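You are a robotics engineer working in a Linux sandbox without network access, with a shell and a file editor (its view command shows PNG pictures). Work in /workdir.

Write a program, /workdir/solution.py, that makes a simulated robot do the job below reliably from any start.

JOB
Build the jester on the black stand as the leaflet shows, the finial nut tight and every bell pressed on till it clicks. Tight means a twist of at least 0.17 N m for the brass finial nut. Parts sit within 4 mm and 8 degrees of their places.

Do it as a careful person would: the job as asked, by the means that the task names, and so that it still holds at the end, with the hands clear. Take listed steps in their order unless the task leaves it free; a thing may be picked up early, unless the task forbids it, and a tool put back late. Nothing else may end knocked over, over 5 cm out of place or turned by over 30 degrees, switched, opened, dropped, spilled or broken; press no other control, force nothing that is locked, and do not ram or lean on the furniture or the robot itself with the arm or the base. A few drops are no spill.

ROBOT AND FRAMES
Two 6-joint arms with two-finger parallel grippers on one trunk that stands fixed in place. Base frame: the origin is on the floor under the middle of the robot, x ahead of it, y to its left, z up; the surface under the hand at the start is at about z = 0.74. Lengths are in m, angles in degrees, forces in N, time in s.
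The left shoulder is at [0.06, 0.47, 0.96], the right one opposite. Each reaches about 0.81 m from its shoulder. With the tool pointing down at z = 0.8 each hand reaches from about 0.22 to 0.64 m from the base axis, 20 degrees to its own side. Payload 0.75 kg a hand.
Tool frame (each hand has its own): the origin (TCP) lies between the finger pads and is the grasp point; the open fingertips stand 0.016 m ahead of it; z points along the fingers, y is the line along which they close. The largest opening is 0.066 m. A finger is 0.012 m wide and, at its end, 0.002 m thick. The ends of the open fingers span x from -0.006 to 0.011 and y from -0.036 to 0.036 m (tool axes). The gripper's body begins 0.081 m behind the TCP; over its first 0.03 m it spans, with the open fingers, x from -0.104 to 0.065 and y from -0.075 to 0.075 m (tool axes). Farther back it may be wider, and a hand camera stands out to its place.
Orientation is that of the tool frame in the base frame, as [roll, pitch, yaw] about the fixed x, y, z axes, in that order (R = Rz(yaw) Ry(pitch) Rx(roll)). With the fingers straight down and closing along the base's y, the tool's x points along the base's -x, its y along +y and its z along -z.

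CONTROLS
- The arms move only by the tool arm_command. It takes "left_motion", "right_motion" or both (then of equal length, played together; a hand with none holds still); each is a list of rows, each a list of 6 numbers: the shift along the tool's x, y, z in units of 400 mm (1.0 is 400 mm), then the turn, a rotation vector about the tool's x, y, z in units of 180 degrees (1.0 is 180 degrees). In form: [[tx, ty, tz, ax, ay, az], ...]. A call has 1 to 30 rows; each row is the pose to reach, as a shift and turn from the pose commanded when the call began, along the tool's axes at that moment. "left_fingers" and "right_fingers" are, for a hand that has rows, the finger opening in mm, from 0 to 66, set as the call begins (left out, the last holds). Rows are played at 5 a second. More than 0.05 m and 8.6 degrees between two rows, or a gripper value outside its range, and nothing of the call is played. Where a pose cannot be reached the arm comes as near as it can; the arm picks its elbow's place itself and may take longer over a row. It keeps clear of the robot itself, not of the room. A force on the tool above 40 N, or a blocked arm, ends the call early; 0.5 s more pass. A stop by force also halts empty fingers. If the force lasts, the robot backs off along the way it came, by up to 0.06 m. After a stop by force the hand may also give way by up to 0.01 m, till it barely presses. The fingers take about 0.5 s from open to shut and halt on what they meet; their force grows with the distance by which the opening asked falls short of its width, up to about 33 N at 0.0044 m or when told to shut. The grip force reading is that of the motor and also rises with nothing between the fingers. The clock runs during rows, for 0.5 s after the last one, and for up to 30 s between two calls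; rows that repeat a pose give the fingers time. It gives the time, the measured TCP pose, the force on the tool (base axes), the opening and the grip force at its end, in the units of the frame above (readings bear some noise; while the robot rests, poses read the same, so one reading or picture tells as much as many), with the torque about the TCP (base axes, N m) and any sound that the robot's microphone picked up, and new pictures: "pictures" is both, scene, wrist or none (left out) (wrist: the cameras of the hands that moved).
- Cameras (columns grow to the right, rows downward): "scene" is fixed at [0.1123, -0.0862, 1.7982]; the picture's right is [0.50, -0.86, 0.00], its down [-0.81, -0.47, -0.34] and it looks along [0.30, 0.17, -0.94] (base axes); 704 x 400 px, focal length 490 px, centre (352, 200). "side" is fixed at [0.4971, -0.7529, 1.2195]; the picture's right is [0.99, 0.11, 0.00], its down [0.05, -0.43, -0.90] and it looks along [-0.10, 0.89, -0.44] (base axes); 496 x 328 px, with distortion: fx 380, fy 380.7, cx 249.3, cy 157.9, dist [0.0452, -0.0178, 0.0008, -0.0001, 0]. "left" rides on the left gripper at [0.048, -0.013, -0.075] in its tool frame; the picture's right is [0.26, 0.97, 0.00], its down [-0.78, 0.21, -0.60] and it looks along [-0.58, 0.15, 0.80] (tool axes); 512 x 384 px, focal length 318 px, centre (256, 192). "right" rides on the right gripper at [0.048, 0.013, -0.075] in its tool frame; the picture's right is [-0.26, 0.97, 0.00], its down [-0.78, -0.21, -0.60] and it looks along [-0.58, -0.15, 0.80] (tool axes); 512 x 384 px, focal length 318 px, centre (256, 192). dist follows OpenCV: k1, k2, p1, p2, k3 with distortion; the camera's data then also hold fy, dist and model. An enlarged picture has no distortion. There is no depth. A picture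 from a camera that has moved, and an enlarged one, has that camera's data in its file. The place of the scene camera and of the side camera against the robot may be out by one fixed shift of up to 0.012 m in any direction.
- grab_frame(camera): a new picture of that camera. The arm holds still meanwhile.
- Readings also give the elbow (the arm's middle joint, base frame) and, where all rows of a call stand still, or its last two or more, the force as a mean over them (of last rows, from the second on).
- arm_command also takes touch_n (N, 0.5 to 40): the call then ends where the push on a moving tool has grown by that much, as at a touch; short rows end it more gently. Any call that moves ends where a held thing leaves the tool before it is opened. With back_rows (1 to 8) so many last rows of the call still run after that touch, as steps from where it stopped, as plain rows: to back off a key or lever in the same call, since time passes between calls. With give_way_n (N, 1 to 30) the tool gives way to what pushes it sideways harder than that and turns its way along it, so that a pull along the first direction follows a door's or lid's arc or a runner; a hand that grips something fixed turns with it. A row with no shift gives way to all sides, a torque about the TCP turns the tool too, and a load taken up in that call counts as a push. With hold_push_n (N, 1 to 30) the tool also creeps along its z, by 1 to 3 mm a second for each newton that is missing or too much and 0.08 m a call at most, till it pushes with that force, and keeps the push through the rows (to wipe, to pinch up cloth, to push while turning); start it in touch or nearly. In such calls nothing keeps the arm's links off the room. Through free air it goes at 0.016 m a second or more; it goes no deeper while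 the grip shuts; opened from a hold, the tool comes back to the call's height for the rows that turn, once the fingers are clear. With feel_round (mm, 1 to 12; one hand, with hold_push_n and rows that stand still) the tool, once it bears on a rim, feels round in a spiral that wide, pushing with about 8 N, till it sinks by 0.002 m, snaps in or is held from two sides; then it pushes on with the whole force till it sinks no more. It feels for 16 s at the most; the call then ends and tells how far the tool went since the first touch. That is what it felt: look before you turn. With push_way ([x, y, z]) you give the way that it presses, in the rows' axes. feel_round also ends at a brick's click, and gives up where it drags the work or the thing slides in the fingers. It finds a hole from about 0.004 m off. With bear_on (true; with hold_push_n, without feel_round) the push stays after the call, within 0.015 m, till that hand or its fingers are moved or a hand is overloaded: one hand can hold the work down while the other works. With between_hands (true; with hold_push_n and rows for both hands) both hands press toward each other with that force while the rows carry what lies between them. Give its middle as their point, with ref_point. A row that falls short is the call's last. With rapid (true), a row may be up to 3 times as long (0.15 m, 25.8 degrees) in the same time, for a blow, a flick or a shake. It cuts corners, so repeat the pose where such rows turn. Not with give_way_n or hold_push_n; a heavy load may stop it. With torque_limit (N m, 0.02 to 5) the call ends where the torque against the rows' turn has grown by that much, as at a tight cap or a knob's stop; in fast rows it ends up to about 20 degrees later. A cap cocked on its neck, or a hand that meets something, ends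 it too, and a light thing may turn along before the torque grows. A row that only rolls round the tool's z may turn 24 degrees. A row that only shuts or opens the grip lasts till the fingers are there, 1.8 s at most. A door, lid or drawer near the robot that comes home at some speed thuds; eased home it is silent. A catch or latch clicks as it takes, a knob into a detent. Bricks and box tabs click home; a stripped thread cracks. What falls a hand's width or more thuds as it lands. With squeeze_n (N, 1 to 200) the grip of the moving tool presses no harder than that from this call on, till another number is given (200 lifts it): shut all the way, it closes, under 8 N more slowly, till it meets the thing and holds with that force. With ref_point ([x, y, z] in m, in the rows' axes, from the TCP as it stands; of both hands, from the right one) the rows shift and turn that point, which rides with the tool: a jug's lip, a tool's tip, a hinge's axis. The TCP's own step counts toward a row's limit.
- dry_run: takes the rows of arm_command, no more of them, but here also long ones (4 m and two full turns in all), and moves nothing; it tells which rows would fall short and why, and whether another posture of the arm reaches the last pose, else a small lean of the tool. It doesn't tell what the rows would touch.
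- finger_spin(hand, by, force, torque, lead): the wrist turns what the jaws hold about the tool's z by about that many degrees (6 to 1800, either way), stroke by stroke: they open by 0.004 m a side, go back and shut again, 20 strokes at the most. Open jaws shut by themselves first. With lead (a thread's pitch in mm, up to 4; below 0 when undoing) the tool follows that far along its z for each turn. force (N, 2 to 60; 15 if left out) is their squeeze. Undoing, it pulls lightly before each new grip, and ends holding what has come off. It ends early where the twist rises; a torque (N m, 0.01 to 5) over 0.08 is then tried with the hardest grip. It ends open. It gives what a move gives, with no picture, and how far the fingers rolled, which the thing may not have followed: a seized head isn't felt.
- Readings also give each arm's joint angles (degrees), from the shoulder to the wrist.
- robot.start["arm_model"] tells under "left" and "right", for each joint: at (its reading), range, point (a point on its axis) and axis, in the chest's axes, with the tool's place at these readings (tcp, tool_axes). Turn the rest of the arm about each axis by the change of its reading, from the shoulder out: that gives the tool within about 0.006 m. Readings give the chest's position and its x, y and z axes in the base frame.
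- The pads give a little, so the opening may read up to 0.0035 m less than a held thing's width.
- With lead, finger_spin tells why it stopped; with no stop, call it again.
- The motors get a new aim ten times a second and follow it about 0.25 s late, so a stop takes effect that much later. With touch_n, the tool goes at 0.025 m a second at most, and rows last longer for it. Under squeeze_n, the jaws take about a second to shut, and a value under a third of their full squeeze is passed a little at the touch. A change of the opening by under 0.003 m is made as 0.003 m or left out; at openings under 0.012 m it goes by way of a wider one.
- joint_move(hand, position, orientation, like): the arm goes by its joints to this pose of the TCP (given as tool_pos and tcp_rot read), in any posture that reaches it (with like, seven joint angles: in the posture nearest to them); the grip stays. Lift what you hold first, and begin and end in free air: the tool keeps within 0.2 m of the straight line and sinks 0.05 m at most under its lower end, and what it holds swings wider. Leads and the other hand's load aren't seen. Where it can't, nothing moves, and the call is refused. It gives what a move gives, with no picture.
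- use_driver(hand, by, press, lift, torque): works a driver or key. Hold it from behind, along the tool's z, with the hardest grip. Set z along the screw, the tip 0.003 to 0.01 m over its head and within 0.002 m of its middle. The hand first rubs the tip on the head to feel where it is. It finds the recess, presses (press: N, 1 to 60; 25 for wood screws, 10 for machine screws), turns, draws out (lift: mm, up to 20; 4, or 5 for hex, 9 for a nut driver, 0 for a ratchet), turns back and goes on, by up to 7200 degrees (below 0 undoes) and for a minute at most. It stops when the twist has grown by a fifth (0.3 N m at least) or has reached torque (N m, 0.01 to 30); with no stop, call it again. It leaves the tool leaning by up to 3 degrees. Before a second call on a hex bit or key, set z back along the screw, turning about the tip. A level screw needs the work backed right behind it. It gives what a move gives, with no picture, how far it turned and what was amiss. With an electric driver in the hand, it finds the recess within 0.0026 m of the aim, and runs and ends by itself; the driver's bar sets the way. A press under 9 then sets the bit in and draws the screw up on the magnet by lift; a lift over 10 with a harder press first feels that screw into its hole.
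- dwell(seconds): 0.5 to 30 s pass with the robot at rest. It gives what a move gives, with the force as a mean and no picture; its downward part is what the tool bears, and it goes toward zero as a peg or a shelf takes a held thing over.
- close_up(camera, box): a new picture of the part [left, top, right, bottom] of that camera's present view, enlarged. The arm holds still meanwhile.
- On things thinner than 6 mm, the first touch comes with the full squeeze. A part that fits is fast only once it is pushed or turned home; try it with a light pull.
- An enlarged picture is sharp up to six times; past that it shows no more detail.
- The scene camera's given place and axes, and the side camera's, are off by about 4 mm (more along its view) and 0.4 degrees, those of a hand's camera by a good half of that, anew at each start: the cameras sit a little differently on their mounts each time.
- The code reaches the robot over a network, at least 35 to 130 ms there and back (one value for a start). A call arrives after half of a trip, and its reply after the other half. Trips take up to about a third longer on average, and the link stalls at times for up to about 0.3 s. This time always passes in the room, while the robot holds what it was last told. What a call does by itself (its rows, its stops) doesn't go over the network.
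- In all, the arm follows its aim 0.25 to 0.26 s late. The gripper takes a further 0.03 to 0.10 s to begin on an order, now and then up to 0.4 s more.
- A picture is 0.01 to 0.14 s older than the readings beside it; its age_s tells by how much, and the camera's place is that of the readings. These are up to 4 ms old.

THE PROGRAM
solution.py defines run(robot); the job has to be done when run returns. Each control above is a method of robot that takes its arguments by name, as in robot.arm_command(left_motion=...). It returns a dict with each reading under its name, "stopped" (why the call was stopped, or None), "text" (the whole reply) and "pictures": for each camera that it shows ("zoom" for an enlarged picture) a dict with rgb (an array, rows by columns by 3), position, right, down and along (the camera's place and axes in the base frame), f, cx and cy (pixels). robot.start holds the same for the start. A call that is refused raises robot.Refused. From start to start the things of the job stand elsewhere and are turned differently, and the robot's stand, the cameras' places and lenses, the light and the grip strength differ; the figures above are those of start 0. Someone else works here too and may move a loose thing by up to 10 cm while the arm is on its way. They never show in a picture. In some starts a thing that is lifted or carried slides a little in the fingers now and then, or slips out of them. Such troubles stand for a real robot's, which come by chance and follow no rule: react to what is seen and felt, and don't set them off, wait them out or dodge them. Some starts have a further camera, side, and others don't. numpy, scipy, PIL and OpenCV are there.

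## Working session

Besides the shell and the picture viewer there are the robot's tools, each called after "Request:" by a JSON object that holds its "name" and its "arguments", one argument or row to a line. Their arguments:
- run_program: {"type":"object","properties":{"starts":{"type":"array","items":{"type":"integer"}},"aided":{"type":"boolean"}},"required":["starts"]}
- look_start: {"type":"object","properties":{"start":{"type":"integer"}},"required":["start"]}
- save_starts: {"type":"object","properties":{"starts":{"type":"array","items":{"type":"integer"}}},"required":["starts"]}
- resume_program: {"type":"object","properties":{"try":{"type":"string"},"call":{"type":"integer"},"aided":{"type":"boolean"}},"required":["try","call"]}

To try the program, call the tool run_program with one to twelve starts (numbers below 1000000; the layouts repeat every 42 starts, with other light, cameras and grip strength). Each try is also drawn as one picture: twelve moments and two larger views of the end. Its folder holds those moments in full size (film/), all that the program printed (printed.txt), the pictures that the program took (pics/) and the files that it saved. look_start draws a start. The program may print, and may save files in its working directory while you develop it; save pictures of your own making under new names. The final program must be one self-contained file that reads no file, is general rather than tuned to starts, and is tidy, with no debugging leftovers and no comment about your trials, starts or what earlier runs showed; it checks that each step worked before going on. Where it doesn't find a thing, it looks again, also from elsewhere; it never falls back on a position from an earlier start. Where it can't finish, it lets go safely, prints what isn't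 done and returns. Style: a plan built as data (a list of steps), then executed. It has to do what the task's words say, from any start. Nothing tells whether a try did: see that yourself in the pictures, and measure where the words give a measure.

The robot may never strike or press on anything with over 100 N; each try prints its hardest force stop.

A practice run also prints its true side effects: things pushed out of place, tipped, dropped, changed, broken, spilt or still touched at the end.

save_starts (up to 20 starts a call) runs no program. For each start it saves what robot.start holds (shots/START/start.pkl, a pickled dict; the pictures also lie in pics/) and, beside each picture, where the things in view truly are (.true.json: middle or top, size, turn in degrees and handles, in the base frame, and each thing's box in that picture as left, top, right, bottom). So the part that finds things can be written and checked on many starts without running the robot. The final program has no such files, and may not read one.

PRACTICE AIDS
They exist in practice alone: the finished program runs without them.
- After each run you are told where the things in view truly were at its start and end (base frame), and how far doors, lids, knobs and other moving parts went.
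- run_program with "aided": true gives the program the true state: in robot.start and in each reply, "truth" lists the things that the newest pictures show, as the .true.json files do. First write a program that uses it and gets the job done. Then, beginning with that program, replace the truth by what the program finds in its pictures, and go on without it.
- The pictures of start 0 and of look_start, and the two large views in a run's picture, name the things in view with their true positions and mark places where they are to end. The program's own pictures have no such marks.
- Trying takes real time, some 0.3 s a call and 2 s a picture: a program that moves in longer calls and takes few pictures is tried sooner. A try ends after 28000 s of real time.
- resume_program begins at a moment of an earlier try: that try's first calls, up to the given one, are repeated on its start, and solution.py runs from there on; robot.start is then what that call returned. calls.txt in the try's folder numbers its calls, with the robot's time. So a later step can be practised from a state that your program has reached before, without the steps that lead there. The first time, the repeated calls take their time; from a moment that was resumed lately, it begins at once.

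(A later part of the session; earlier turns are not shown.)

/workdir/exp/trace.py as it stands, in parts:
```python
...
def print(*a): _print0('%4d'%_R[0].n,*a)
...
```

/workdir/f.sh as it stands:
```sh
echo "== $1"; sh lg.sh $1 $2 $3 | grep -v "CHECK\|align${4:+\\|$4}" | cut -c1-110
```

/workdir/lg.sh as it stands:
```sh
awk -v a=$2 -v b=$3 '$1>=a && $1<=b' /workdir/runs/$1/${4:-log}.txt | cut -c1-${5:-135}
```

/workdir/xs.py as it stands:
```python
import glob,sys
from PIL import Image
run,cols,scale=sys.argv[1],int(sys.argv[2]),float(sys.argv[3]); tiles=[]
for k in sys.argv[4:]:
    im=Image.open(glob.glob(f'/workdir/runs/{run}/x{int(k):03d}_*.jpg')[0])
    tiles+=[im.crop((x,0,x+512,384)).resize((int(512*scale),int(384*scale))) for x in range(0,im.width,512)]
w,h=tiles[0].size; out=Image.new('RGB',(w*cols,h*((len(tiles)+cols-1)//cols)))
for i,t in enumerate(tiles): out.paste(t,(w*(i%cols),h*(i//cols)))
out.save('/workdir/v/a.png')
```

```bash
cd /workdir && python3 xs.py 039_start45 4 0.5 359 364 365 367 371 373 377; sh f.sh 039_start45 1793 1900 'align\|grip\|shut' | head -40
```

```text
== 039_start45
1793    follow_rack rack 0.70 [0.6 0.1 0.0 0.0 0.0 -0.1] #387
1793    inspect gold bell 0.54 [437.0 -260.4 760.2] moved 0.8 tilt 0 #388
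1801    follow_host green horn 0.20 [3.8 -0.9 1.4 -1.6 0.4 2.3] #389
1801   find_stand
1810    find_stand ruff 0.13 [-1.7 -3.7 0.0 0.0 0.0 -4.8] #390
1810    find_stand ruff 0.11 [0.2 -0.2 0.0 -0.0 0.0 -0.1] #391
1819    follow_face [0.0 0.0 0.0 0.0 -0.0 -0.0] #392
1819    sight_host green horn 0.08 [0.6 -0.6 -0.2 0.0 0.0 1.9] #393
1819 Setback: the green horn is not where it was
1819   free_hands
1823 FIT gold bell t 3318 real 3639
1834    inspect gold bell 0.60 [296.7 37.3 759.9] moved 3.2 tilt 0 #394
1842    follow_host green horn 0.36 [4.4 0.8 1.1 1.4 -1.0 5.6] #395
1842    sight_host green horn 0.18 [-0.1 1.5 -0.1 -0.0 0.0 0.6] #396
1842 Setback: the green horn is not where it was
1842   free_hands
1846 FIT gold bell t 3356 real 3667
1856    follow_rack rack 0.64 [0.0 -0.0 0.0 0.0 0.0 0.1] #397
1856    inspect gold bell 0.56 [437.1 -260.7 760.1] moved 0.3 tilt 0 #398
1864    follow_host green horn 0.39 [0.0 0.6 -3.0 -3.1 2.3 -0.8] #399
1864    sight_host green horn 0.39 [0.2 -0.1 -0.0 -0.0 0.0 -0.5] #400
1864   take right gold bell cost 0.2 w 17/27 lean 15 tilt 0 [0.3 -0.1 10.2]
1869    close_on gold bell 0.55 [-0.0 0.0 -0.0 0.1 0.2 -0.0] #401
1889    take_bearings green horn 0.35 [0.2 1.0 -0.1 0.0 0.0 0.3] #405
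1889    take_bearings green horn 0.38 [0.5 0.8 -0.0 -0.7 -1.7 2.7] #406
1889    bearings [-0.4 -0.9 16.0] slip 0 vantages 1
1895    sink [-0.5 -0.7 6.2] -> [-0.1 -0.4 1.0] True F [9.6 15.5 4.9] lean 17
1898    take_bearings green horn 0.31 [-0.5 -1.0 -0.1 -0.0 0.0 0.1] #409
1898    take_bearings green horn 0.32 [-0.2 -0.6 0.3 0.2 -0.8 0.7] #410
1898    bearings [0.3 0.4 1.1] slip 1 vantages 1
1899     push [1.1 2.9 -7.0] [-0.9 -1.3 -0.7] F [8.4 11.9 9.1]
1900     push [1.6 4.1 -10.0] [-0.8 -0.7 -0.4] F [7.3 9.6 10.8]
```

View /workdir/v/a.png

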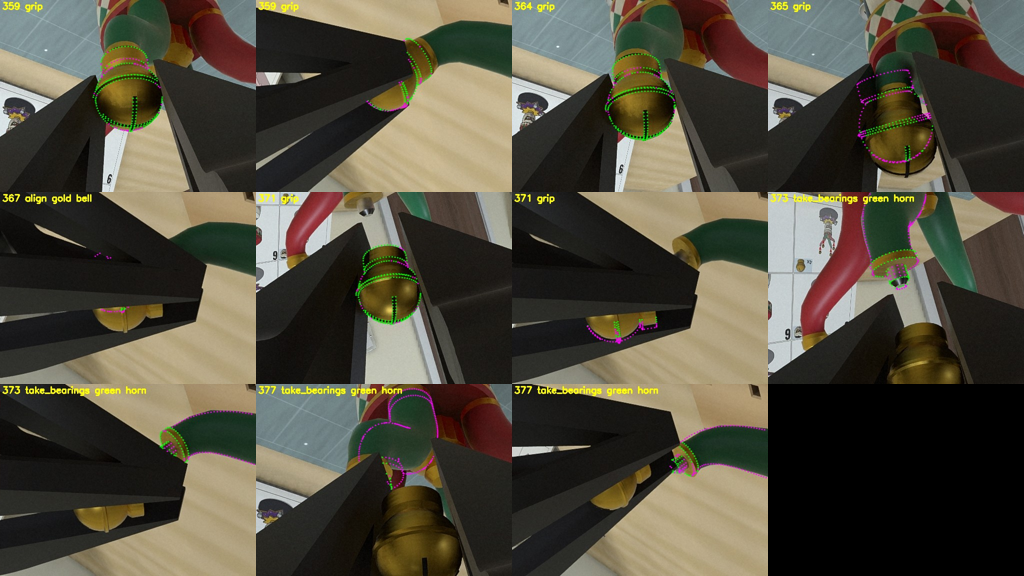

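```bash
cd /workdir && cat ar.sh; grep -n " is_fast$" runs/039*/log.txt | sed 's/runs.//; s/.log.txt:[0-9]*: */ /' | while read r k _; do echo "-- $r $k: $(sh lg.sh $r $k $((k+4)) | grep '  bearings' | tail -1)"; sh ar.sh $r $((k-1)) $((k+1)) | cut -c1-150; done | head -120
```

```text
awk -v a=$2 -v b=$3 '/^[0-9]/{on=($1>=a && $1<=b); if(on) printf "\n%s", $0; next} on{printf " |%s", substr($0,6)}' /workdir/runs/$1/arms.txt; echo
-- 039_start17 376:  380    bearings [1.0 -0.2 7.5] slip 0 vantages 1

377 l q [-37.97 45.76 65.91 -6.49 53.10 18.29] tip [528.0 104.2 804.8] F [10.8 -9.8 -2.4] w 17.3 | glide goal-q [0.04 -0.40 0.71 -0.05 -0.45 -0.15] ti
-- 039_start2 419:  423    bearings [0.0 0.3 5.8] slip 3 vantages 1

418 l q [-26.42 39.61 93.33 -67.06 32.00 94.99] tip [527.9 127.4 791.2] F [0.7 1.3 18.4] w 17.1 | exert goal-q [0.04 -0.01 -0.46 0.27 0.35 0.20] tipgo
420 l q [-29.94 40.56 80.77 -26.49 41.86 55.45] tip [529.8 128.3 801.1] F [-10.3 5.7 1.3] w 17.1 | glide goal-q [0.02 0.01 -0.09 -0.70 0.33 0.34] tipg
-- 039_start2 474:  478    bearings [1.2 1.1 5.4] slip 7 vantages 1

474 l q [-25.70 40.48 90.11 -63.27 34.69 100.30] tip [536.4 126.2 797.0] F [7.3 -3.0 -3.0] w 17.1 | glide goal-q [-0.05 -0.09 0.48 -0.84 -0.23 0.94] t
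475 l q [-25.71 39.85 90.48 -62.58 34.91 99.97] tip [534.7 126.9 800.2] F [7.6 -4.8 -6.3] w 17.1 | glide goal-q [-0.04 -0.32 0.13 -0.35 -0.10 -0.15] t
-- 039_start2 510:  514    bearings [0.2 0.2 2.5] slip 6 vantages 1

509 l q [-27.07 41.21 85.78 -47.29 36.92 80.16] tip [534.0 126.2 792.9] F [1.5 2.7 14.1] w 17.4 | exert goal-q [0.14 -0.21 0.19 -0.38 0.09 0.18] tipgo
511 l q [-25.38 39.86 93.75 -75.20 33.08 109.78] tip [535.4 126.6 797.9] F [9.1 -3.7 -5.3] w 17.4 | glide goal-q [-0.17 -0.28 -0.06 0.17 0.32 -0.03] t
-- 039_start45 190:  194    bearings [0.4 0.9 6.2] slip 0 vantages 1

189 r q [52.55 50.70 58.79 -1.04 49.50 -5.63] tip [441.0 27.8 807.6] F [0.3 2.9 2.8] w 17.4 | settle goal-q [0.04 -0.11 0.47 0.15 -0.48 -0.10] tipgoal
190 r q [52.56 51.22 59.66 -1.02 47.81 -5.60] tip [440.9 27.7 798.7] F [2.1 3.9 4.2] w 17.4 | glide goal-q [0.02 0.14 -0.12 0.18 0.15 -0.20] tipgoal [
191 r q [52.66 50.98 58.98 -0.96 49.03 -5.57] tip [439.8 28.5 803.9] F [5.1 6.9 -4.2] w 17.4 | glide goal-q [-0.07 -0.33 0.30 0.08 -0.11 -0.16] tipgoa
-- 039_start45 324:  328    bearings [-0.8 0.4 4.9] slip 3 vantages 1

323 l q [-33.49 42.52 76.46 -24.99 55.42 59.22] tip [464.7 108.5 795.0] F [2.7 -0.2 8.3] w 17.2 | exert goal-q [-0.02 0.57 -0.82 -0.65 -0.24 -0.64] ti
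325 l q [-35.37 42.25 74.98 -19.01 55.95 54.53] tip [466.0 106.1 799.4] F [3.6 -2.7 -4.0] w 17.2 | glide goal-q [-0.08 -0.27 -0.16 0.15 -0.23 -0.05] t
-- 039_start45 377:  381    bearings [0.2 1.9 -2.0] slip 16 vantages 1

376 l q [-34.57 40.43 80.63 -23.10 49.23 52.50] tip [465.3 108.6 793.8] F [8.6 -5.9 11.4] w 17.2 | exert goal-q [-0.15 0.55 -1.14 0.21 0.21 -0.29] tip
378 l q [-30.99 39.32 86.02 -42.77 44.64 74.37] tip [468.7 101.9 800.2] F [10.1 -6.0 -3.4] w 17.2 | glide goal-q [-0.08 -0.28 0.30 -0.14 0.12 0.05] ti
-- 039_start45 546:  550    bearings [-0.1 -0.2 0.3] slip 5 vantages 1

546 l q [-43.77 26.48 105.73 -3.66 30.96 3.74] tip [390.7 133.4 795.9] F [-5.8 5.8 2.1] w 17.2 | glide goal-q [-0.06 -0.03 -0.02 -0.10 -0.24 -0.34] ti
547 l q [-43.87 25.85 105.68 -3.51 31.62 3.12] tip [390.1 133.1 800.6] F [3.5 -4.4 -7.3] w 17.2 | glide goal-q [0.03 -0.27 -0.17 -0.14 0.16 0.16] tipg
-- 039_start45 1582: 1586    bearings [-0.2 0.1 5.2] slip 7 vantages 1

1581 r q [43.99 40.70 60.23 43.72 45.42 -60.86] tip [468.8 59.5 963.2] F [5.0 3.7 5.8] w 15.2 | glide goal-q [0.02 0.09 -0.16 -0.54 0.34 0.27] tipgoal
1582 r q [44.00 40.69 60.29 43.68 45.32 -60.78] tip [469.0 59.5 963.1] F [4.4 3.4 4.5] w 15.2 | glide goal-q [0.00 0.12 -0.20 -0.49 0.43 0.17] tipgoal
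1583 r q [44.05 40.63 59.22 42.02 46.78 -59.16] tip [467.7 58.6 966.7] F [-0.9 -1.4 -5.1] w 15.2 | glide goal-q [-0.04 -0.18 -0.05 0.23 -0.15 -0.14] t
-- 039_start45 1715: 1719    bearings [0.5 -1.5 7.0] slip 14 vantages 1

1714 r q [57.56 30.77 70.94 -2.60 51.97 3.72] tip [380.4 26.3 939.1] F [1.1 0.6 15.9] w 11.8 | exert goal-q [-0.20 -1.01 -0.24 0.48 -0.28 -0.70] tipgo
1716 r q [57.09 23.29 93.66 8.90 10.41 -7.31] tip [389.7 40.5 953.8] F [6.5 9.4 0.1] w 11.8 | glide goal-q [0.05 -0.18 0.36 0.42 -0.41 -0.24] tipgoal 
-- 039_start45 2032: 2036    bearings [-0.3 0.5 5.6] slip 0 vantages 1

2033 l q [-37.67 24.29 72.12 -5.88 76.48 25.93] tip [441.3 143.5 963.5] F [6.9 -5.6 0.1] w 15.4 | glide goal-q [-0.08 -0.28 0.08 0.20 -0.27 -0.03] tip
-- 039_start45 2050: 2054    bearings [0.7 0.3 6.9] slip 0 vantages 1

2051 l q [-37.83 24.81 71.00 -5.39 77.51 25.58] tip [442.1 143.1 964.6] F [-0.4 -0.8 -5.3] w 15.4 | glide goal-q [-0.12 -0.44 0.56 0.10 -0.56 -0.09] t
-- 039_start46 195:  199    bearings [0.7 -0.0 5.8] slip 1 vantages 1

194 r q [46.82 52.51 52.98 0.55 72.51 -127.85] tip [456.0 -56.6 799.2] F [-4.3 -4.3 1.8] w 17.3 | glide goal-q [0.11 0.03 -0.14 -0.04 -0.09 -0.32] tip
195 r q [46.88 52.71 53.05 0.53 72.10 -127.79] tip [456.0 -55.8 796.9] F [2.9 1.0 2.6] w 17.3 | glide goal-q [0.05 0.04 -0.07 -0.02 -0.03 -0.37] tipgo
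196 r q [46.80 52.64 52.04 0.51 73.41 -128.35] tip [457.0 -56.0 802.7] F [-0.8 -0.6 -5.6] w 17.3 | glide goal-q [0.13 -0.48 0.52 0.01 -0.32 0.17] tipg
-- 039_start46 346:  350    bearings [0.3 -0.3 5.5] slip 2 vantages 1

346 r q [52.51 45.97 66.72 3.80 66.80 72.37] tip [376.4 -39.8 794.2] F [0.7 0.9 -2.4] w 17.3 | glide goal-q [0.08 -0.10 -0.04 -0.08 -0.11 -0.07] tipgo
347 r q [52.51 45.56 66.27 3.64 67.71 72.88] tip [377.0 -39.8 800.1] F [-0.3 0.3 -5.0] w 17.3 | glide goal-q [0.08 -0.29 0.13 0.06 -0.13 -0.53] tipgoa
-- 039_start46 526:  530    bearings [-0.2 -0.1 0.2] slip 4 vantages 1

526 r q [52.94 29.73 97.27 -9.39 45.92 17.46] tip [363.6 -118.0 796.9] F [-5.4 -6.4 1.4] w 17.3 | glide goal-q [0.02 0.14 -0.12 0.09 0.09 -0.02] tipgo
527 r q [52.90 29.35 97.18 -9.13 46.44 17.07] tip [363.2 -118.1 800.1] F [2.0 1.5 -8.1] w 17.3 | glide goal-q [0.05 -0.27 -0.25 -0.01 0.58 0.11] tipgo
-- 039_start46 1536: 1540    bearings [-0.5 -1.0 1.6] slip 1 vantages 1

1535 r q [50.47 36.20 51.46 2.65 79.07 -15.12] tip [420.2 -27.2 966.9] F [10.5 12.3 3.0] w 15.5 | settle goal-q [0.05 -0.35 0.52 0.07 -0.48 -0.20] tip
1536 r q [50.59 35.77 53.64 2.64 77.00 -15.56] tip [419.2 -26.6 959.6] F [10.2 12.5 4.1] w 15.5 | glide goal-q [-0.07 0.03 0.10 0.09 -0.13 0.20] tipgo
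1537 r q [50.59 36.14 52.63 2.54 78.45 -15.24] tip [418.4 -28.1 960.9] F [-9.7 -11.2 -2.9] w 15.5 | glide goal-q [-0.07 -0.30 -0.49 0.18 -0.02 -0.09] 
-- 039_start46 1823: 1827    bearings [-0.1 0.4 -0.1] slip 6 vantages 1

1823 r q [45.55 20.06 79.22 0.73 81.08 3.53] tip [376.3 -150.3 957.0] F [-5.4 -4.9 -4.6] w 15.2 | glide goal-q [-0.03 0.25 -0.55 -0.27 0.45 0.10] tipg
1824 r q [45.60 20.07 77.80 0.66 82.89 3.62] tip [375.9 -150.5 964.4] F [-0.6 -0.6 -5.6] w 15.2 | glide goal-q [-0.08 0.04 -0.16 -0.20 -0.13 0.01] tip
-- 039_start47 179:  183    bearings [-0.7 -0.1 4.4] slip 2 vantages 1

178 r q [48.23 64.95 43.04 39.31 28.77 128.12] tip [508.3 125.8 809.3] F [-9.2 -10.0 4.5] w 17.2 | settle goal-q [0.00 -0.01 -0.06 -0.19 0.02 0.21] ti
179 r q [48.27 65.91 42.58 40.12 28.37 127.23] tip [508.1 126.7 802.3] F [-7.8 -7.8 4.3] w 17.2 | glide goal-q [-0.03 0.03 0.14 -0.13 -0.13 0.11] tipg
180 r q [48.25 65.28 42.99 38.90 28.92 128.33] tip [507.5 124.9 804.8] F [9.8 10.9 -5.8] w 17.2 | glide goal-q [-0.01 -0.24 -0.03 0.30 -0.18 -0.09] ti
-- 039_start47 271:  275    bearings [1.3 -2.6 5.4] slip 5 vantages 1

272 r q [54.32 52.41 56.67 -3.10 42.42 5.03] tip [452.9 59.9 805.8] F [9.2 11.4 -3.5] w 17.4 | glide goal-q [0.09 -0.26 0.14 0.11 -0.44 -0.05] tipgoal
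-- 039_start47 296: 

295 r q [54.25 51.95 62.44 0.17 32.03 10.53] tip [450.4 68.4 791.6] F [2.1 1.6 15.4] w 0.0 | exert goal-q [-0.42 -0.37 1.00 0.44 -0.93 -0.27] tipgoal 
297 r q [51.08 72.01 17.86 99.00 125.05 92.49] tip [233.3 12.8 1032.5] F [2.8 4.3 -1.8] w 0.0 | glide goal-q [-0.05 -1.01 0.14 0.81 -0.05 0.51] tipgoa
-- 039_start47 504:  508    bearings [-0.1 -0.2 0.3] slip 1 vantages 1

504 l q [-32.22 30.82 96.13 -19.11 43.32 52.30] tip [445.2 177.5 799.3] F [-6.9 5.3 1.1] w 17.2 | glide goal-q [0.07 -0.09 -0.05 -0.46 0.22 0.43] tipg
505 l q [-32.34 30.63 95.73 -18.91 44.40 52.36] tip [443.6 176.8 802.2] F [0.2 -1.2 -8.1] w 17.2 | glide goal-q [0.19 -0.68 0.12 -0.33 0.09 -0.11] tip
-- 039_start47 870:  874    bearings [-11.8 -179.4 135.8] slip 113 vantages 1

871 r q [66.35 70.47 18.62 -55.87 124.94 -68.18] tip [387.6 -89.6 907.5] F [-1.7 -7.9 0.4] w 17.2 | glide goal-q [0.02 0.53 -0.62 -0.82 0.06 -0.19] ti
-- 039_start49 181:  185    bearings [0.6 -0.2 7.9] slip 1 vantages 1

180 l q [-30.48 49.29 62.31 -29.57 61.62 78.66] tip [511.2 105.5 807.1] F [2.9 -1.8 2.2] w 17.4 | settle goal-q [0.04 0.07 -0.24 -0.13 0.27 -0.20] tip
181 l q [-30.48 49.99 62.56 -29.90 60.50 78.71] tip [512.2 105.1 799.4] F [2.0 -1.4 2.8] w 17.4 | glide goal-q [0.03 0.16 -0.24 -0.10 0.47 0.35] tipgo
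182 l q [-30.44 49.59 61.85 -29.32 61.87 78.41] tip [512.2 105.9 806.2] F [2.7 -2.0 -5.0] w 17.4 | glide goal-q [-0.00 -0.16 0.24 -0.40 -0.07 0.10] ti
-- 039_start49 447:  451    bearings [0.1 -0.1 0.2] slip 3 vantages 1

447 l q [-51.74 33.56 91.09 16.92 46.40 -45.20] tip [397.9 110.4 798.8] F [-4.5 7.0 0.8] w 17.0 | glide goal-q [-0.04 0.01 -0.37 -0.14 0.27 0.22] tipg
448 l q [-51.64 33.15 90.77 16.51 47.35 -44.64] tip [398.1 111.2 803.2] F [3.1 -1.1 -7.7] w 17.0 | glide goal-q [-0.14 -0.33 -0.28 -0.01 0.25 0.06] ti
-- 039_start49 1430: 1434    bearings [-0.7 -0.6 4.7] slip 4 vantages 1

1429 r q [50.41 40.98 51.91 2.11 48.02 -1.24] tip [487.4 58.9 962.9] F [4.2 4.1 4.1] w 15.5 | glide goal-q [0.06 -0.06 0.33 -0.16 -0.19 0.30] tipgoal 
1430 r q [50.42 40.96 52.13 2.03 47.62 -1.12] tip [487.8 59.1 962.5] F [4.8 5.6 6.0] w 15.5 | glide goal-q [0.05 -0.03 0.19 -0.08 0.10 0.17] tipgoal [
1431 r q [50.36 40.93 51.18 2.39 49.40 -1.20] tip [485.9 57.9 965.9] F [-2.0 -1.1 -3.7] w 15.5 | glide goal-q [0.11 -0.11 -0.19 -0.53 -0.23 0.38] tipg
-- 039_start49 1698: 1702    bearings [0.5 -0.1 0.3] slip 17 vantages 1

1697 l q [-40.52 13.73 94.30 -2.87 54.72 2.12] tip [414.0 160.0 939.4] F [3.4 -1.9 11.3] w 11.2 | exert goal-q [-0.04 -1.38 -0.62 0.25 0.69 -0.03] tip
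1699 l q [-43.70 7.11 107.64 9.00 31.56 -9.02] tip [420.5 151.3 948.4] F [8.0 -9.8 -4.4] w 11.2 | glide goal-q [0.35 -0.51 -0.12 0.82 -0.11 0.13] tipg
-- 039_start53 186:  190    bearings [0.1 0.7 7.5] slip 3 vantages 1

185 r q [46.71 64.38 39.30 21.03 37.22 -36.42] tip [530.6 96.3 808.1] F [3.0 2.1 2.8] w 17.4 | settle goal-q [-0.06 -0.05 0.04 0.18 -0.02 -0.12] tipgo
186 r q [46.65 65.25 39.13 21.45 36.85 -37.04] tip [530.5 95.7 799.5] F [-4.5 -4.9 3.0] w 17.4 | glide goal-q [-0.00 -0.06 0.23 0.22 -0.44 -0.07] tipg
187 r q [46.62 64.56 39.15 21.01 37.43 -36.34] tip [530.9 95.4 806.4] F [-2.5 -1.7 -3.5] w 17.4 | glide goal-q [0.03 -0.15 0.20 0.24 -0.30 -0.25] tipg
-- 039_start53 465:  469    bearings [-3.8 0.5 5.1] slip 0 vantages 1

466 l q [-51.20 34.07 89.03 11.71 43.78 -46.91] tip [417.5 99.7 799.1] F [-1.1 0.6 -6.0] w 17.4 | glide goal-q [-0.04 -0.10 -0.34 0.24 0.27 -0.28] tip
-- 039_start53 649:  653    bearings [0.1 -0.2 0.5] slip 9 vantages 1

650 l q [-50.74 29.92 94.42 8.86 38.00 -18.27] tip [410.3 100.2 810.9] F [7.1 -6.2 -9.4] w 17.4 | glide goal-q [-0.16 -1.03 0.19 0.39 -0.09 0.13] tipg
-- 039_start53 1825: 1829    bearings [0.3 -0.7 6.1] slip 0 vantages 1

1824 r q [48.52 39.43 53.30 5.48 50.54 -12.42] tip [492.6 46.8 969.5] F [-3.6 -3.8 -0.1] w 15.3 | settle goal-q [-0.01 -0.19 0.22 -0.10 -0.10 -0.02] t
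```

```bash
cd /workdir && cat exp/trace.py | cut -c1-260; cat exp/o.py; cat b.sh
```

```text
import sys
_R=[None]; _t0=time.time(); STOP=None; PROFILE=False; RESUMES={}; SHOW=True
_print0=print
def print(*a): _print0('%4d'%_R[0].n,*a)
def _v(x): return '['+' '.join('%.1f'%v for v in x)+']'
def _name(shape): return ([k.name for k in STOCK if k.shape is shape]+['?'])[0]
_fit=fit; _refit=Bench.refit
def refit(B,t,fr,pictures,poses=None,shape=None):
    f=_refit(B,t,fr,pictures,poses,shape); who=sys._getframe(1).f_code.co_name
    if who in ('close_on','sight_host','is_seated','follow_host','take_bearings','align','look','follow_rack','find_stand'):
        print('  ',who,t.kind.name,'%.2f'%f.share,_v(gap(t.pose,f.pose)/U6),'#%d'%_k[0])
        if SHOW and (who!='align' or f.share<.5*t.kind.clarity): show(who+' '+t.kind.name,pictures,[(shape or t.kind.shape,f.pose)],B.bodies(t))
    return f
Bench.refit=refit
_views=Bench.views
def views(s,*a,**k): r=list(_views(s,*a,**k)); s_last[:]=r; return r
s_last=[]; Bench.views=views
_inspect=inspect
def inspect(B,t):
    m=t.middle
    try: _inspect(B,t)
    finally:
      if s_last:
        f=_fit(*t.body,free(.1*MM,0),s_last[1],B.bodies(t),1); print('   inspect',t.kind.name,'%.2f'%f.share,_v(t.middle/MM),'moved %.1f tilt %.0f'%(norm(m-t.middle)/MM,np.arccos(min(1,t.pose[2,2]))/DEG),'#%d'%_k[0]); show('inspect',s_last[1],[t.body],B.bodies
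_cg=fit_grip
def fit_grip(B,a,ps):
    g=a.grip; t=a.held
    try: return _cg(B,a,ps)
    finally:
        sh=SLIT_BELLS.get(t.kind,t.kind.shape); f=_fit(sh,a.pose@a.grip,free(.1*MM,0),ps,B.bodies(t),1); d=shift(-PINCH)@a.grip@inverse(g)@shift(PINCH)
        print('   grip%d %.2f'%(len(ps),f.share),_v(gap(np.eye(4),d)/U6),'w %.1f'%(a.width/MM),'#%d'%_k[0]); show('grip',ps,[(sh,a.pose@a.grip)],B.bodies(t))
_tb=Guide.take_bearings
def _bear(s): _tb(s); print('   bearings',_v(s.miss/MM),'slip %.0f'%(s.slip/DEG),'vantages',len(s.vantages))
Guide.take_bearings=_bear
_wg=Guide.wriggle
def _wrig(s): r=_wg(s); print('    wriggle',r,_v(s.twist/DEG),_v(s.miss/MM)); return r
Guide.wriggle=_wrig
_fs=follow_face
def follow_face(B,a):
    S=B.those(STAND)[0]; p=S.pose; _fs(B,a); print('   follow_face',_v(gap(p,S.pose)/U6),'#%d'%_k[0]); show('stand',s_last[0],[t.body for t in B.things if t.host or t is S])
_co=close_on
def close_on(B,a,t,g,*x):
    T=t.pose@g.frame; print('  take',a.side,t.kind.name,'cost %.1f w %.0f/%.0f lean %.0f tilt %.0f'%(g.cost,g.width/MM,g.opening/MM,np.arccos(-T[2,2])/DEG,np.arcsin(abs(T[2,1]))/DEG),_v(carry(g.frame,PINCH)/MM))
    _co(B,a,t,g,*x); print('   shut w %.1f'%(a.width/MM),_v((carry(a.grip@g.frame,FINGERTIP)-FINGERTIP)/MM))
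_sink=Guide.sink
def sink(s,h,*a):
    m=s.miss; r=_sink(s,h,*a); print('   sink',_v(m/MM),'->',_v(s.miss/MM),r,'F',_v(s.arm.force),'lean %.0f'%(np.arccos(-s.arm.pose[2,2])/DEG)); return r
Guide.sink=sink
_press=Guide.press
def press(s,F): _press(s,F); print('    press',F,_v(s.miss/MM),'F',_v(s.arm.force))
Guide.press=press
def _wrap(name):
    f=globals()[name]
    def g(*a,**k): print(' ',name); return f(*a,**k)
    globals()[name]=g
for _n in ('relay','set_down','hand_over','look_for','free_hands','draw_out','find_stand','regrip','is_fast'): _wrap(_n)
_af=open('arms.txt','w'); _note=Arm.note
def note(s,r):
    _note(s,r)
    if _R[0] and hasattr(s,'aim'): _af.write('%d %s q %s tip %s F %s w %.1f\n'%(_R[0].n,s.side[0],'['+' '.join('%.2f'%v for v in s.q/DEG)+']',_v(carry(s.pose,FINGERTIP)/MM),_v(s.force),s.width/MM)); _af.flush()
Arm.note=note
_play=Arm.play
def play(s,*a,**k):
    _play(s,*a,**k); _af.write('      %s goal-q %s tipgoal %s\n'%(sys._getframe(1).f_code.co_name,'['+' '.join('%.2f'%v for v in (s.goal-s.q)/DEG)+']',_v(carry(s.chain.tool(s.goal),FINGERTIP)/MM)))
Arm.play=play
class Halt(Exception): pass
MAXSET=99; _fh=free_hands; _ns=[0]
def free_hands(B):
    if sys._getframe(1).f_code.co_name=='stand_back': return _fh(B)
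    _ns[0]+=1
    _save(B,B.robot,'setback')
    if _ns[0]>MAXSET: raise Halt
    _fh(B)
_fo=fit_one
def fit_one(B,place,host):
    if any(t.host and t.kind is place.kind and norm(origin(t.pose-host.pose@place.seat))<.01 for t in B.things): return
    if STOP and place.kind.name.endswith(STOP): raise Halt
    print('FIT',place.kind.name,'t %.0f real %.0f'%(B.arms[0].reply['t'],time.time()-_t0)); _fo(B,place,host); B.arms[0].fingers(None,1); save(B,B.robot,place.kind.name)
_st=screw_tight
def screw_tight(B,place,host):
    if not getattr(B,'tight',0): print('SCREW t %.0f real %.0f'%(B.arms[0].reply['t'],time.time()-_t0)); _st(B,place,host); B.tight=1; B.arms[0].fingers(None,1); save(B,B.robot,'tight')
for _s in PLAN: _s.action=globals()[_s.action.__name__]
def _yaw(n): return ([t['yaw'] for t in _R[0].truth if n in t['name']]+[np.nan])[0]
_tl=Turner.look
def _look(s):
    sh=s.bench.shoot; ps=[]; s.bench.shoot=lambda *x: ps.append(sh(*x)) or ps[-1]
    try: h,t=_tl(s)
    finally: del s.bench.shoot; show('look',ps,[s.crown.body,s.nut.body],s.bench.bodies(s.crown,s.nut))
    print('   look %.0f lean %.0f h %.2f turned %.1f yaw %.1f'%(np.ptp(s.angles)/DEG,np.arcsin(s.grasp[0,2])/DEG,h/MM,t/DEG,azimuth(s.crown.pose[:3,0])/DEG),_v(origin(s.nut.pose)/MM),'TRUE nut %.1f crown %.1f stand %.1f'%(_yaw('nut'),_yaw('crown'),_yaw('stand'
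Turner.look=_look
_tf=Turner.feel
def _feel(s,p,e): r=_tf(s,p,e); print('   feel',p,' '.join('%.0f'%(100*t) for t in r)); return r
Turner.feel=_feel
_ex=Arm.exert
def _exert(s,q,p,F):
    m=carry(s.pose,PINCH); _ex(s,q,p,F)
    if sys._getframe(1).f_code.co_name not in ('press',): print('    push',_v(F[0]),_v((carry(s.pose,PINCH)-m)/MM),'F',_v(s.force))
Arm.exert=_exert
_sv,_ms,_run,_Bench=survey,measure_stand,run,Bench
def survey(B):
    if not B.things: _sv(B); print('found',len(B.things))
def measure_stand(B):
    if not getattr(B,'measured',0): _ms(B); B.measured=1; B.arms[0].fingers(None,1); save(B,B.robot,'stand')
def resumed(robot):
    import glob
    t=robot.start['t']; n=os.getcwd().split('_start')[-1]
    dt,f=min((abs(float(open(f).read())-t),f[:-2]) for f in glob.glob(f'/workdir/runs/*_start{n}/ck_*.pkl.t'))
    print('RESUME',f,dt); assert dt<3
    globals()['RESUME']=f; return restore(robot)
_save=save
def save(B,robot,name): _save(B,robot,name); open(f'ck_{robot.n:04d}.pkl.t','w').write(str(B.arms[0].reply['t']))
def run(robot):
    robot=_R[0]=Spy(robot)
    if robot.start['t']>0:
        B=resumed(robot); Bench.__init__=lambda s,r: s.__dict__.update({'setbacks':0,'dice':np.random.default_rng(0),**B.__dict__})
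    import cProfile,pstats; pr=cProfile.Profile(time.process_time)
    if PROFILE: pr.enable()
    try: _run(robot)
    except Halt: pass
    except Exception: print(traceback.format_exc()); raise
    print('END real %.0f cpu %.0f'%(time.time()-_t0,time.process_time()))
    if PROFILE: pr.disable(); pr.dump_stats('prof')
MAXSET=12
cd /workdir; cat src/?_*.py exp/dev0.py "$@" > solution.py && python3 -c "import ast;ast.parse(open('solution.py').read())"
```

```bash
cd /workdir && python3 xs.py 039_start47 3 0.66 53 69 71; sh ar.sh 039_start47 286 296 | cut -c1-130
```

```text
286 r q [54.32 52.00 56.73 -2.49 42.14 4.48] tip [452.6 62.3 810.6] F [1.4 2.1 2.9] w 17.4 | settle goal-q [0.09 -0.03 0.22 -0.12 
287 r q [54.37 52.61 57.19 -2.59 41.07 4.64] tip [452.0 62.2 802.3] F [-2.4 -2.5 3.1] w 17.4 | glide goal-q [0.03 0.13 0.02 -0.04 
291 r q [54.38 52.64 57.22 -2.44 41.01 4.53] tip [451.7 62.4 802.0] F [2.4 4.0 -0.9] w 24.4 | fingers goal-q [-0.01 -0.15 0.24 -0.
292 r q [54.58 56.88 47.75 -3.14 50.92 6.87] tip [452.4 63.6 800.0] F [-9.0 -12.2 1.1] w 24.4 | glide goal-q [-0.03 0.28 -0.48 0.0
293 r q [54.60 56.94 47.40 -3.15 51.12 6.89] tip [452.7 64.4 801.3] F [1.8 2.5 0.1] w 0.0 | fingers goal-q [-0.02 -0.06 0.36 0.02 
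294 r q [54.98 57.64 47.72 -3.50 51.54 7.40] tip [447.1 62.3 790.6] F [-6.4 -9.2 3.2] w 0.0 | exert goal-q [-0.38 -0.70 -0.32 0.35
295 r q [54.25 51.95 62.44 0.17 32.03 10.53] tip [450.4 68.4 791.6] F [2.1 1.6 15.4] w 0.0 | exert goal-q [-0.42 -0.37 1.00 0.44 -
```

View /workdir/v/a.png

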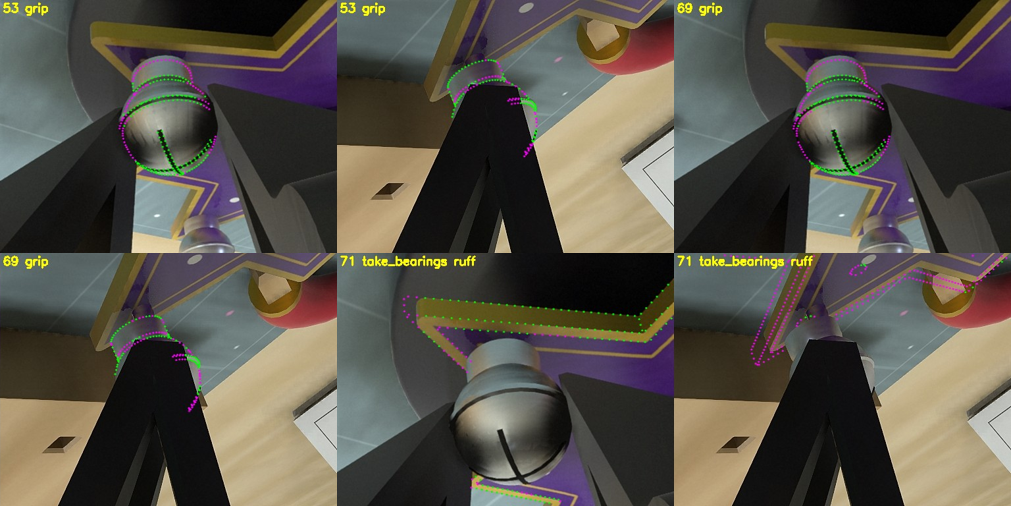

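```bash
cd /workdir && sh f.sh 039_start2 370 545 'take_bear' | cut -c1-80 | sed -n '1,45p;100,140p'; sh f.sh 039_start43 1560 1592 'take_bear'| cut -c1-80
```

```text
== 039_start2
 374    close_on silver bell 0.48 [0.2 -0.5 0.0 0.3 0.4 -0.0] #54
 382    shut w 17.4 [-0.9 -0.0 -0.6]
 385    grip1 0.46 [0.1 0.2 -1.0 21.7 -2.5 30.7] w 17.4 #55
 393    grip1 0.46 [-0.3 0.2 1.0 0.6 4.2 0.0] w 17.4 #56
 399    grip2 0.45 [-0.1 0.0 0.2 0.1 0.1 0.7] w 17.4 #57
 399    bearings [-1.0 0.3 15.8] slip 4 vantages 1
 405    sink [-0.0 0.4 8.2] -> [0.4 0.6 0.1] True F [1.3 -0.5 2.7] lean 36
 406    grip1 0.46 [0.0 -0.0 0.0 -0.0 0.8 -0.4] w 17.4 #60
 408    grip2 0.45 [-0.0 0.0 0.0 0.0 0.1 0.3] w 17.4 #61
 408    bearings [0.4 0.5 5.4] slip 5 vantages 1
 409     push [0.0 -1.2 -7.0] [-1.6 0.4 -4.5] F [4.7 -2.3 7.1]
 410     push [0.0 -1.7 -10.0] [0.3 -0.4 -2.0] F [4.5 -0.3 12.9]
 411    grip1 0.47 [-0.0 0.0 0.1 -0.2 0.1 -0.4] w 17.4 #64
 412     push [0.0 -2.2 -13.0] [1.1 0.2 -0.8] F [3.5 -0.8 15.0]
 413    grip1 0.48 [-0.0 -0.0 0.0 0.1 0.4 -0.3] w 17.4 #65
 414     push [0.0 -2.7 -16.0] [0.1 0.4 -0.4] F [4.3 -1.0 16.6]
 415    grip1 0.48 [-0.1 0.0 -0.0 -0.0 -0.6 -0.1] w 17.4 #66
 416     push [0.0 -3.2 -19.0] [-0.1 0.3 -0.8] F [6.8 -1.5 18.5]
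 417    grip1 0.52 [-0.3 -0.0 -0.1 -0.0 -1.6 -0.7] w 17.4 #67
 418     push [4.0 -2.9 -17.0] [-0.0 0.4 -2.5] F [0.7 1.3 18.4]
 419    grip1 0.49 [-0.9 -0.1 -3.0 -5.7 -9.3 -5.8] w 17.1 #68
 419   is_fast
 421    grip1 0.44 [-0.8 -0.1 1.3 2.3 3.5 0.2] w 17.1 #69
 423    grip2 0.43 [-0.2 0.0 0.2 0.1 -0.9 0.5] w 17.1 #70
 423    bearings [0.0 0.3 5.8] slip 3 vantages 1
 427    grip1 0.49 [-0.1 -0.0 0.3 0.4 1.0 -0.3] w 17.1 #73
 429    grip2 0.45 [-0.1 0.0 0.1 -0.1 -0.2 0.4] w 17.1 #74
 429    bearings [-0.3 1.1 14.7] slip 3 vantages 1
 436    sink [-0.5 0.2 10.4] -> [-1.5 0.2 0.2] True F [-4.2 0.9 3.8] lean 32
 437    grip1 0.48 [-0.0 -0.1 0.1 0.2 -1.2 -0.7] w 17.1 #77
 439    grip2 0.44 [-0.3 -0.2 -0.1 1.4 -1.4 -1.6] w 17.1 #78
 439    bearings [-0.8 0.2 1.7] slip 6 vantages 1
 439   regrip
 443     push [-0.0 -0.7 -7.0] [-1.3 0.8 -1.4] F [8.3 -5.5 -0.1]
 444     push [-0.0 -0.9 -10.0] [-0.9 -0.1 -1.1] F [10.5 -5.7 2.3]
 445    grip1 0.28 [-0.2 -0.3 -5.6 -5.4 10.2 -4.3] w 17.4 #81
 446     push [-0.0 -1.2 -13.0] [-0.0 0.0 -0.4] F [9.5 -5.6 4.7]
 447    grip1 0.28 [-0.4 -0.2 0.3 1.0 -1.0 -0.3] w 17.4 #82
 448     push [-0.0 -1.5 -16.0] [0.7 0.1 -0.1] F [8.1 -3.8 8.2]
 449    grip1 0.27 [-0.3 -0.1 0.2 0.5 -0.3 -0.1] w 17.4 #83
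 450     push [-0.0 -1.8 -19.0] [-0.0 0.2 0.7] F [6.1 -4.5 7.6]
 451    grip1 0.30 [-0.2 -0.0 0.2 0.3 -0.4 -0.1] w 17.4 #84
 452     push [4.0 -1.6 -17.0] [0.3 -0.0 0.1] F [5.9 -3.2 7.2]
 453    grip1 0.33 [-0.2 -0.0 0.2 0.1 -0.7 -0.1] w 17.1 #85
 537    grip1 0.46 [-0.3 0.1 -0.0 -0.8 1.5 -0.0] w 17.1 #128
 538     push [-0.1 -1.3 -16.0] [-0.4 0.3 -0.6] F [3.2 1.0 17.3]
 539    grip1 0.45 [-0.1 0.0 0.0 -0.3 -0.6 0.1] w 17.1 #129
 540    >> 540 heard: snap
 540     push [-0.1 -1.8 -19.0] [-1.1 0.1 -2.4] F [3.5 0.3 19.2]
 544 FIT silver bell t 1010 real 1063
== 039_start43
1560    shut w 15.3 [-0.4 0.0 0.3]
1563    grip1 0.59 [0.3 0.1 -0.6 -0.4 -2.6 -0.1] w 15.3 #240
1569    grip1 0.34 [1.1 0.0 3.1 1.5 -10.1 -0.2] w 15.3 #241
1574    grip2 0.49 [0.7 0.1 0.2 -0.2 10.1 1.0] w 15.3 #242
1574    bearings [-1.3 -1.9 11.9] slip 1 vantages 1
1580    sink [-0.4 1.0 8.5] -> [-0.4 1.8 1.7] True F [14.7 12.9 2.8] lean 34
1581    grip1 0.57 [-0.5 -0.2 1.0 -1.0 3.8 0.2] w 15.3 #245
1583    grip2 0.47 [-0.0 -0.0 0.1 -0.3 -0.7 -1.2] w 15.3 #246
1583    bearings [-0.5 0.2 1.4] slip 3 vantages 1
1583   regrip
1587     push [-2.9 -0.6 -7.0] [-0.6 -1.3 -3.0] F [-1.6 -3.6 7.8]
1588     push [-3.6 -0.8 -10.0] [1.6 -0.3 -1.4] F [11.1 7.0 17.7]
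1589    grip1 0.53 [-1.3 0.1 -6.5 6.0 0.3 5.6] w 15.3 #249
1590    >> 1590 heard: snap
1590     push [-5.4 -1.2 -13.0] [-1.8 0.0 -0.6] F [-3.4 -7.9 13.9]
```

```bash
cd /workdir && cat > q17.py <<'E'
import glob,re,sys,numpy as np
rows=[]
for d in sorted(glob.glob(sys.argv[1])):
    try: L=open(d+'/log.txt').read().split('\n')
    except: continue
    b=None; pushed=False
    for l in L:
        if ' FIT ' in l: kind=l.split()[2]
        m=re.search(r'  bearings \[(.*?)\] slip (\d+)',l)
        if m or ' FIT ' in l:
            if pushed: rows.append((d[5:],kind,b,False))
            pushed=False; b=None
            if m: b=np.array(m.group(1).split(),float)
        if ' push ' in l and b is not None: pushed=True
        if 'heard: snap' in l and b is not None:
            rows.append((d[5:],kind,b,True)); b=None; pushed=False
for lo,hi in ((-9,0.7),(.7,2),(2,2.5),(2.5,3),(3,3.5),(3.5,4.5),(4.5,9)):
    r=[x[3] for x in rows if lo<=x[2][2]<hi]; print('h',lo,hi,sum(r),len(r))
for lo,hi in ((0,.5),(.5,.9),(.9,1.3),(1.3,1.7),(1.7,9)):
    r=[x[3] for x in rows if lo<=np.hypot(*x[2][:2])<hi and .7<x[2][2]<3.5]; print('xy',lo,hi,sum(r),len(r))
E
python3 q17.py 'runs/03[6-9]*'
```

```text
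h -9 0.7 26 62
h 0.7 2 229 281
h 2 2.5 19 26
h 2.5 3 10 14
h 3 3.5 5 6
h 3.5 4.5 4 6
h 4.5 9 2 4
xy 0 0.5 139 154
xy 0.5 0.9 101 136
xy 0.9 1.3 16 25
xy 1.3 1.7 0 1
xy 1.7 9 0 1
```

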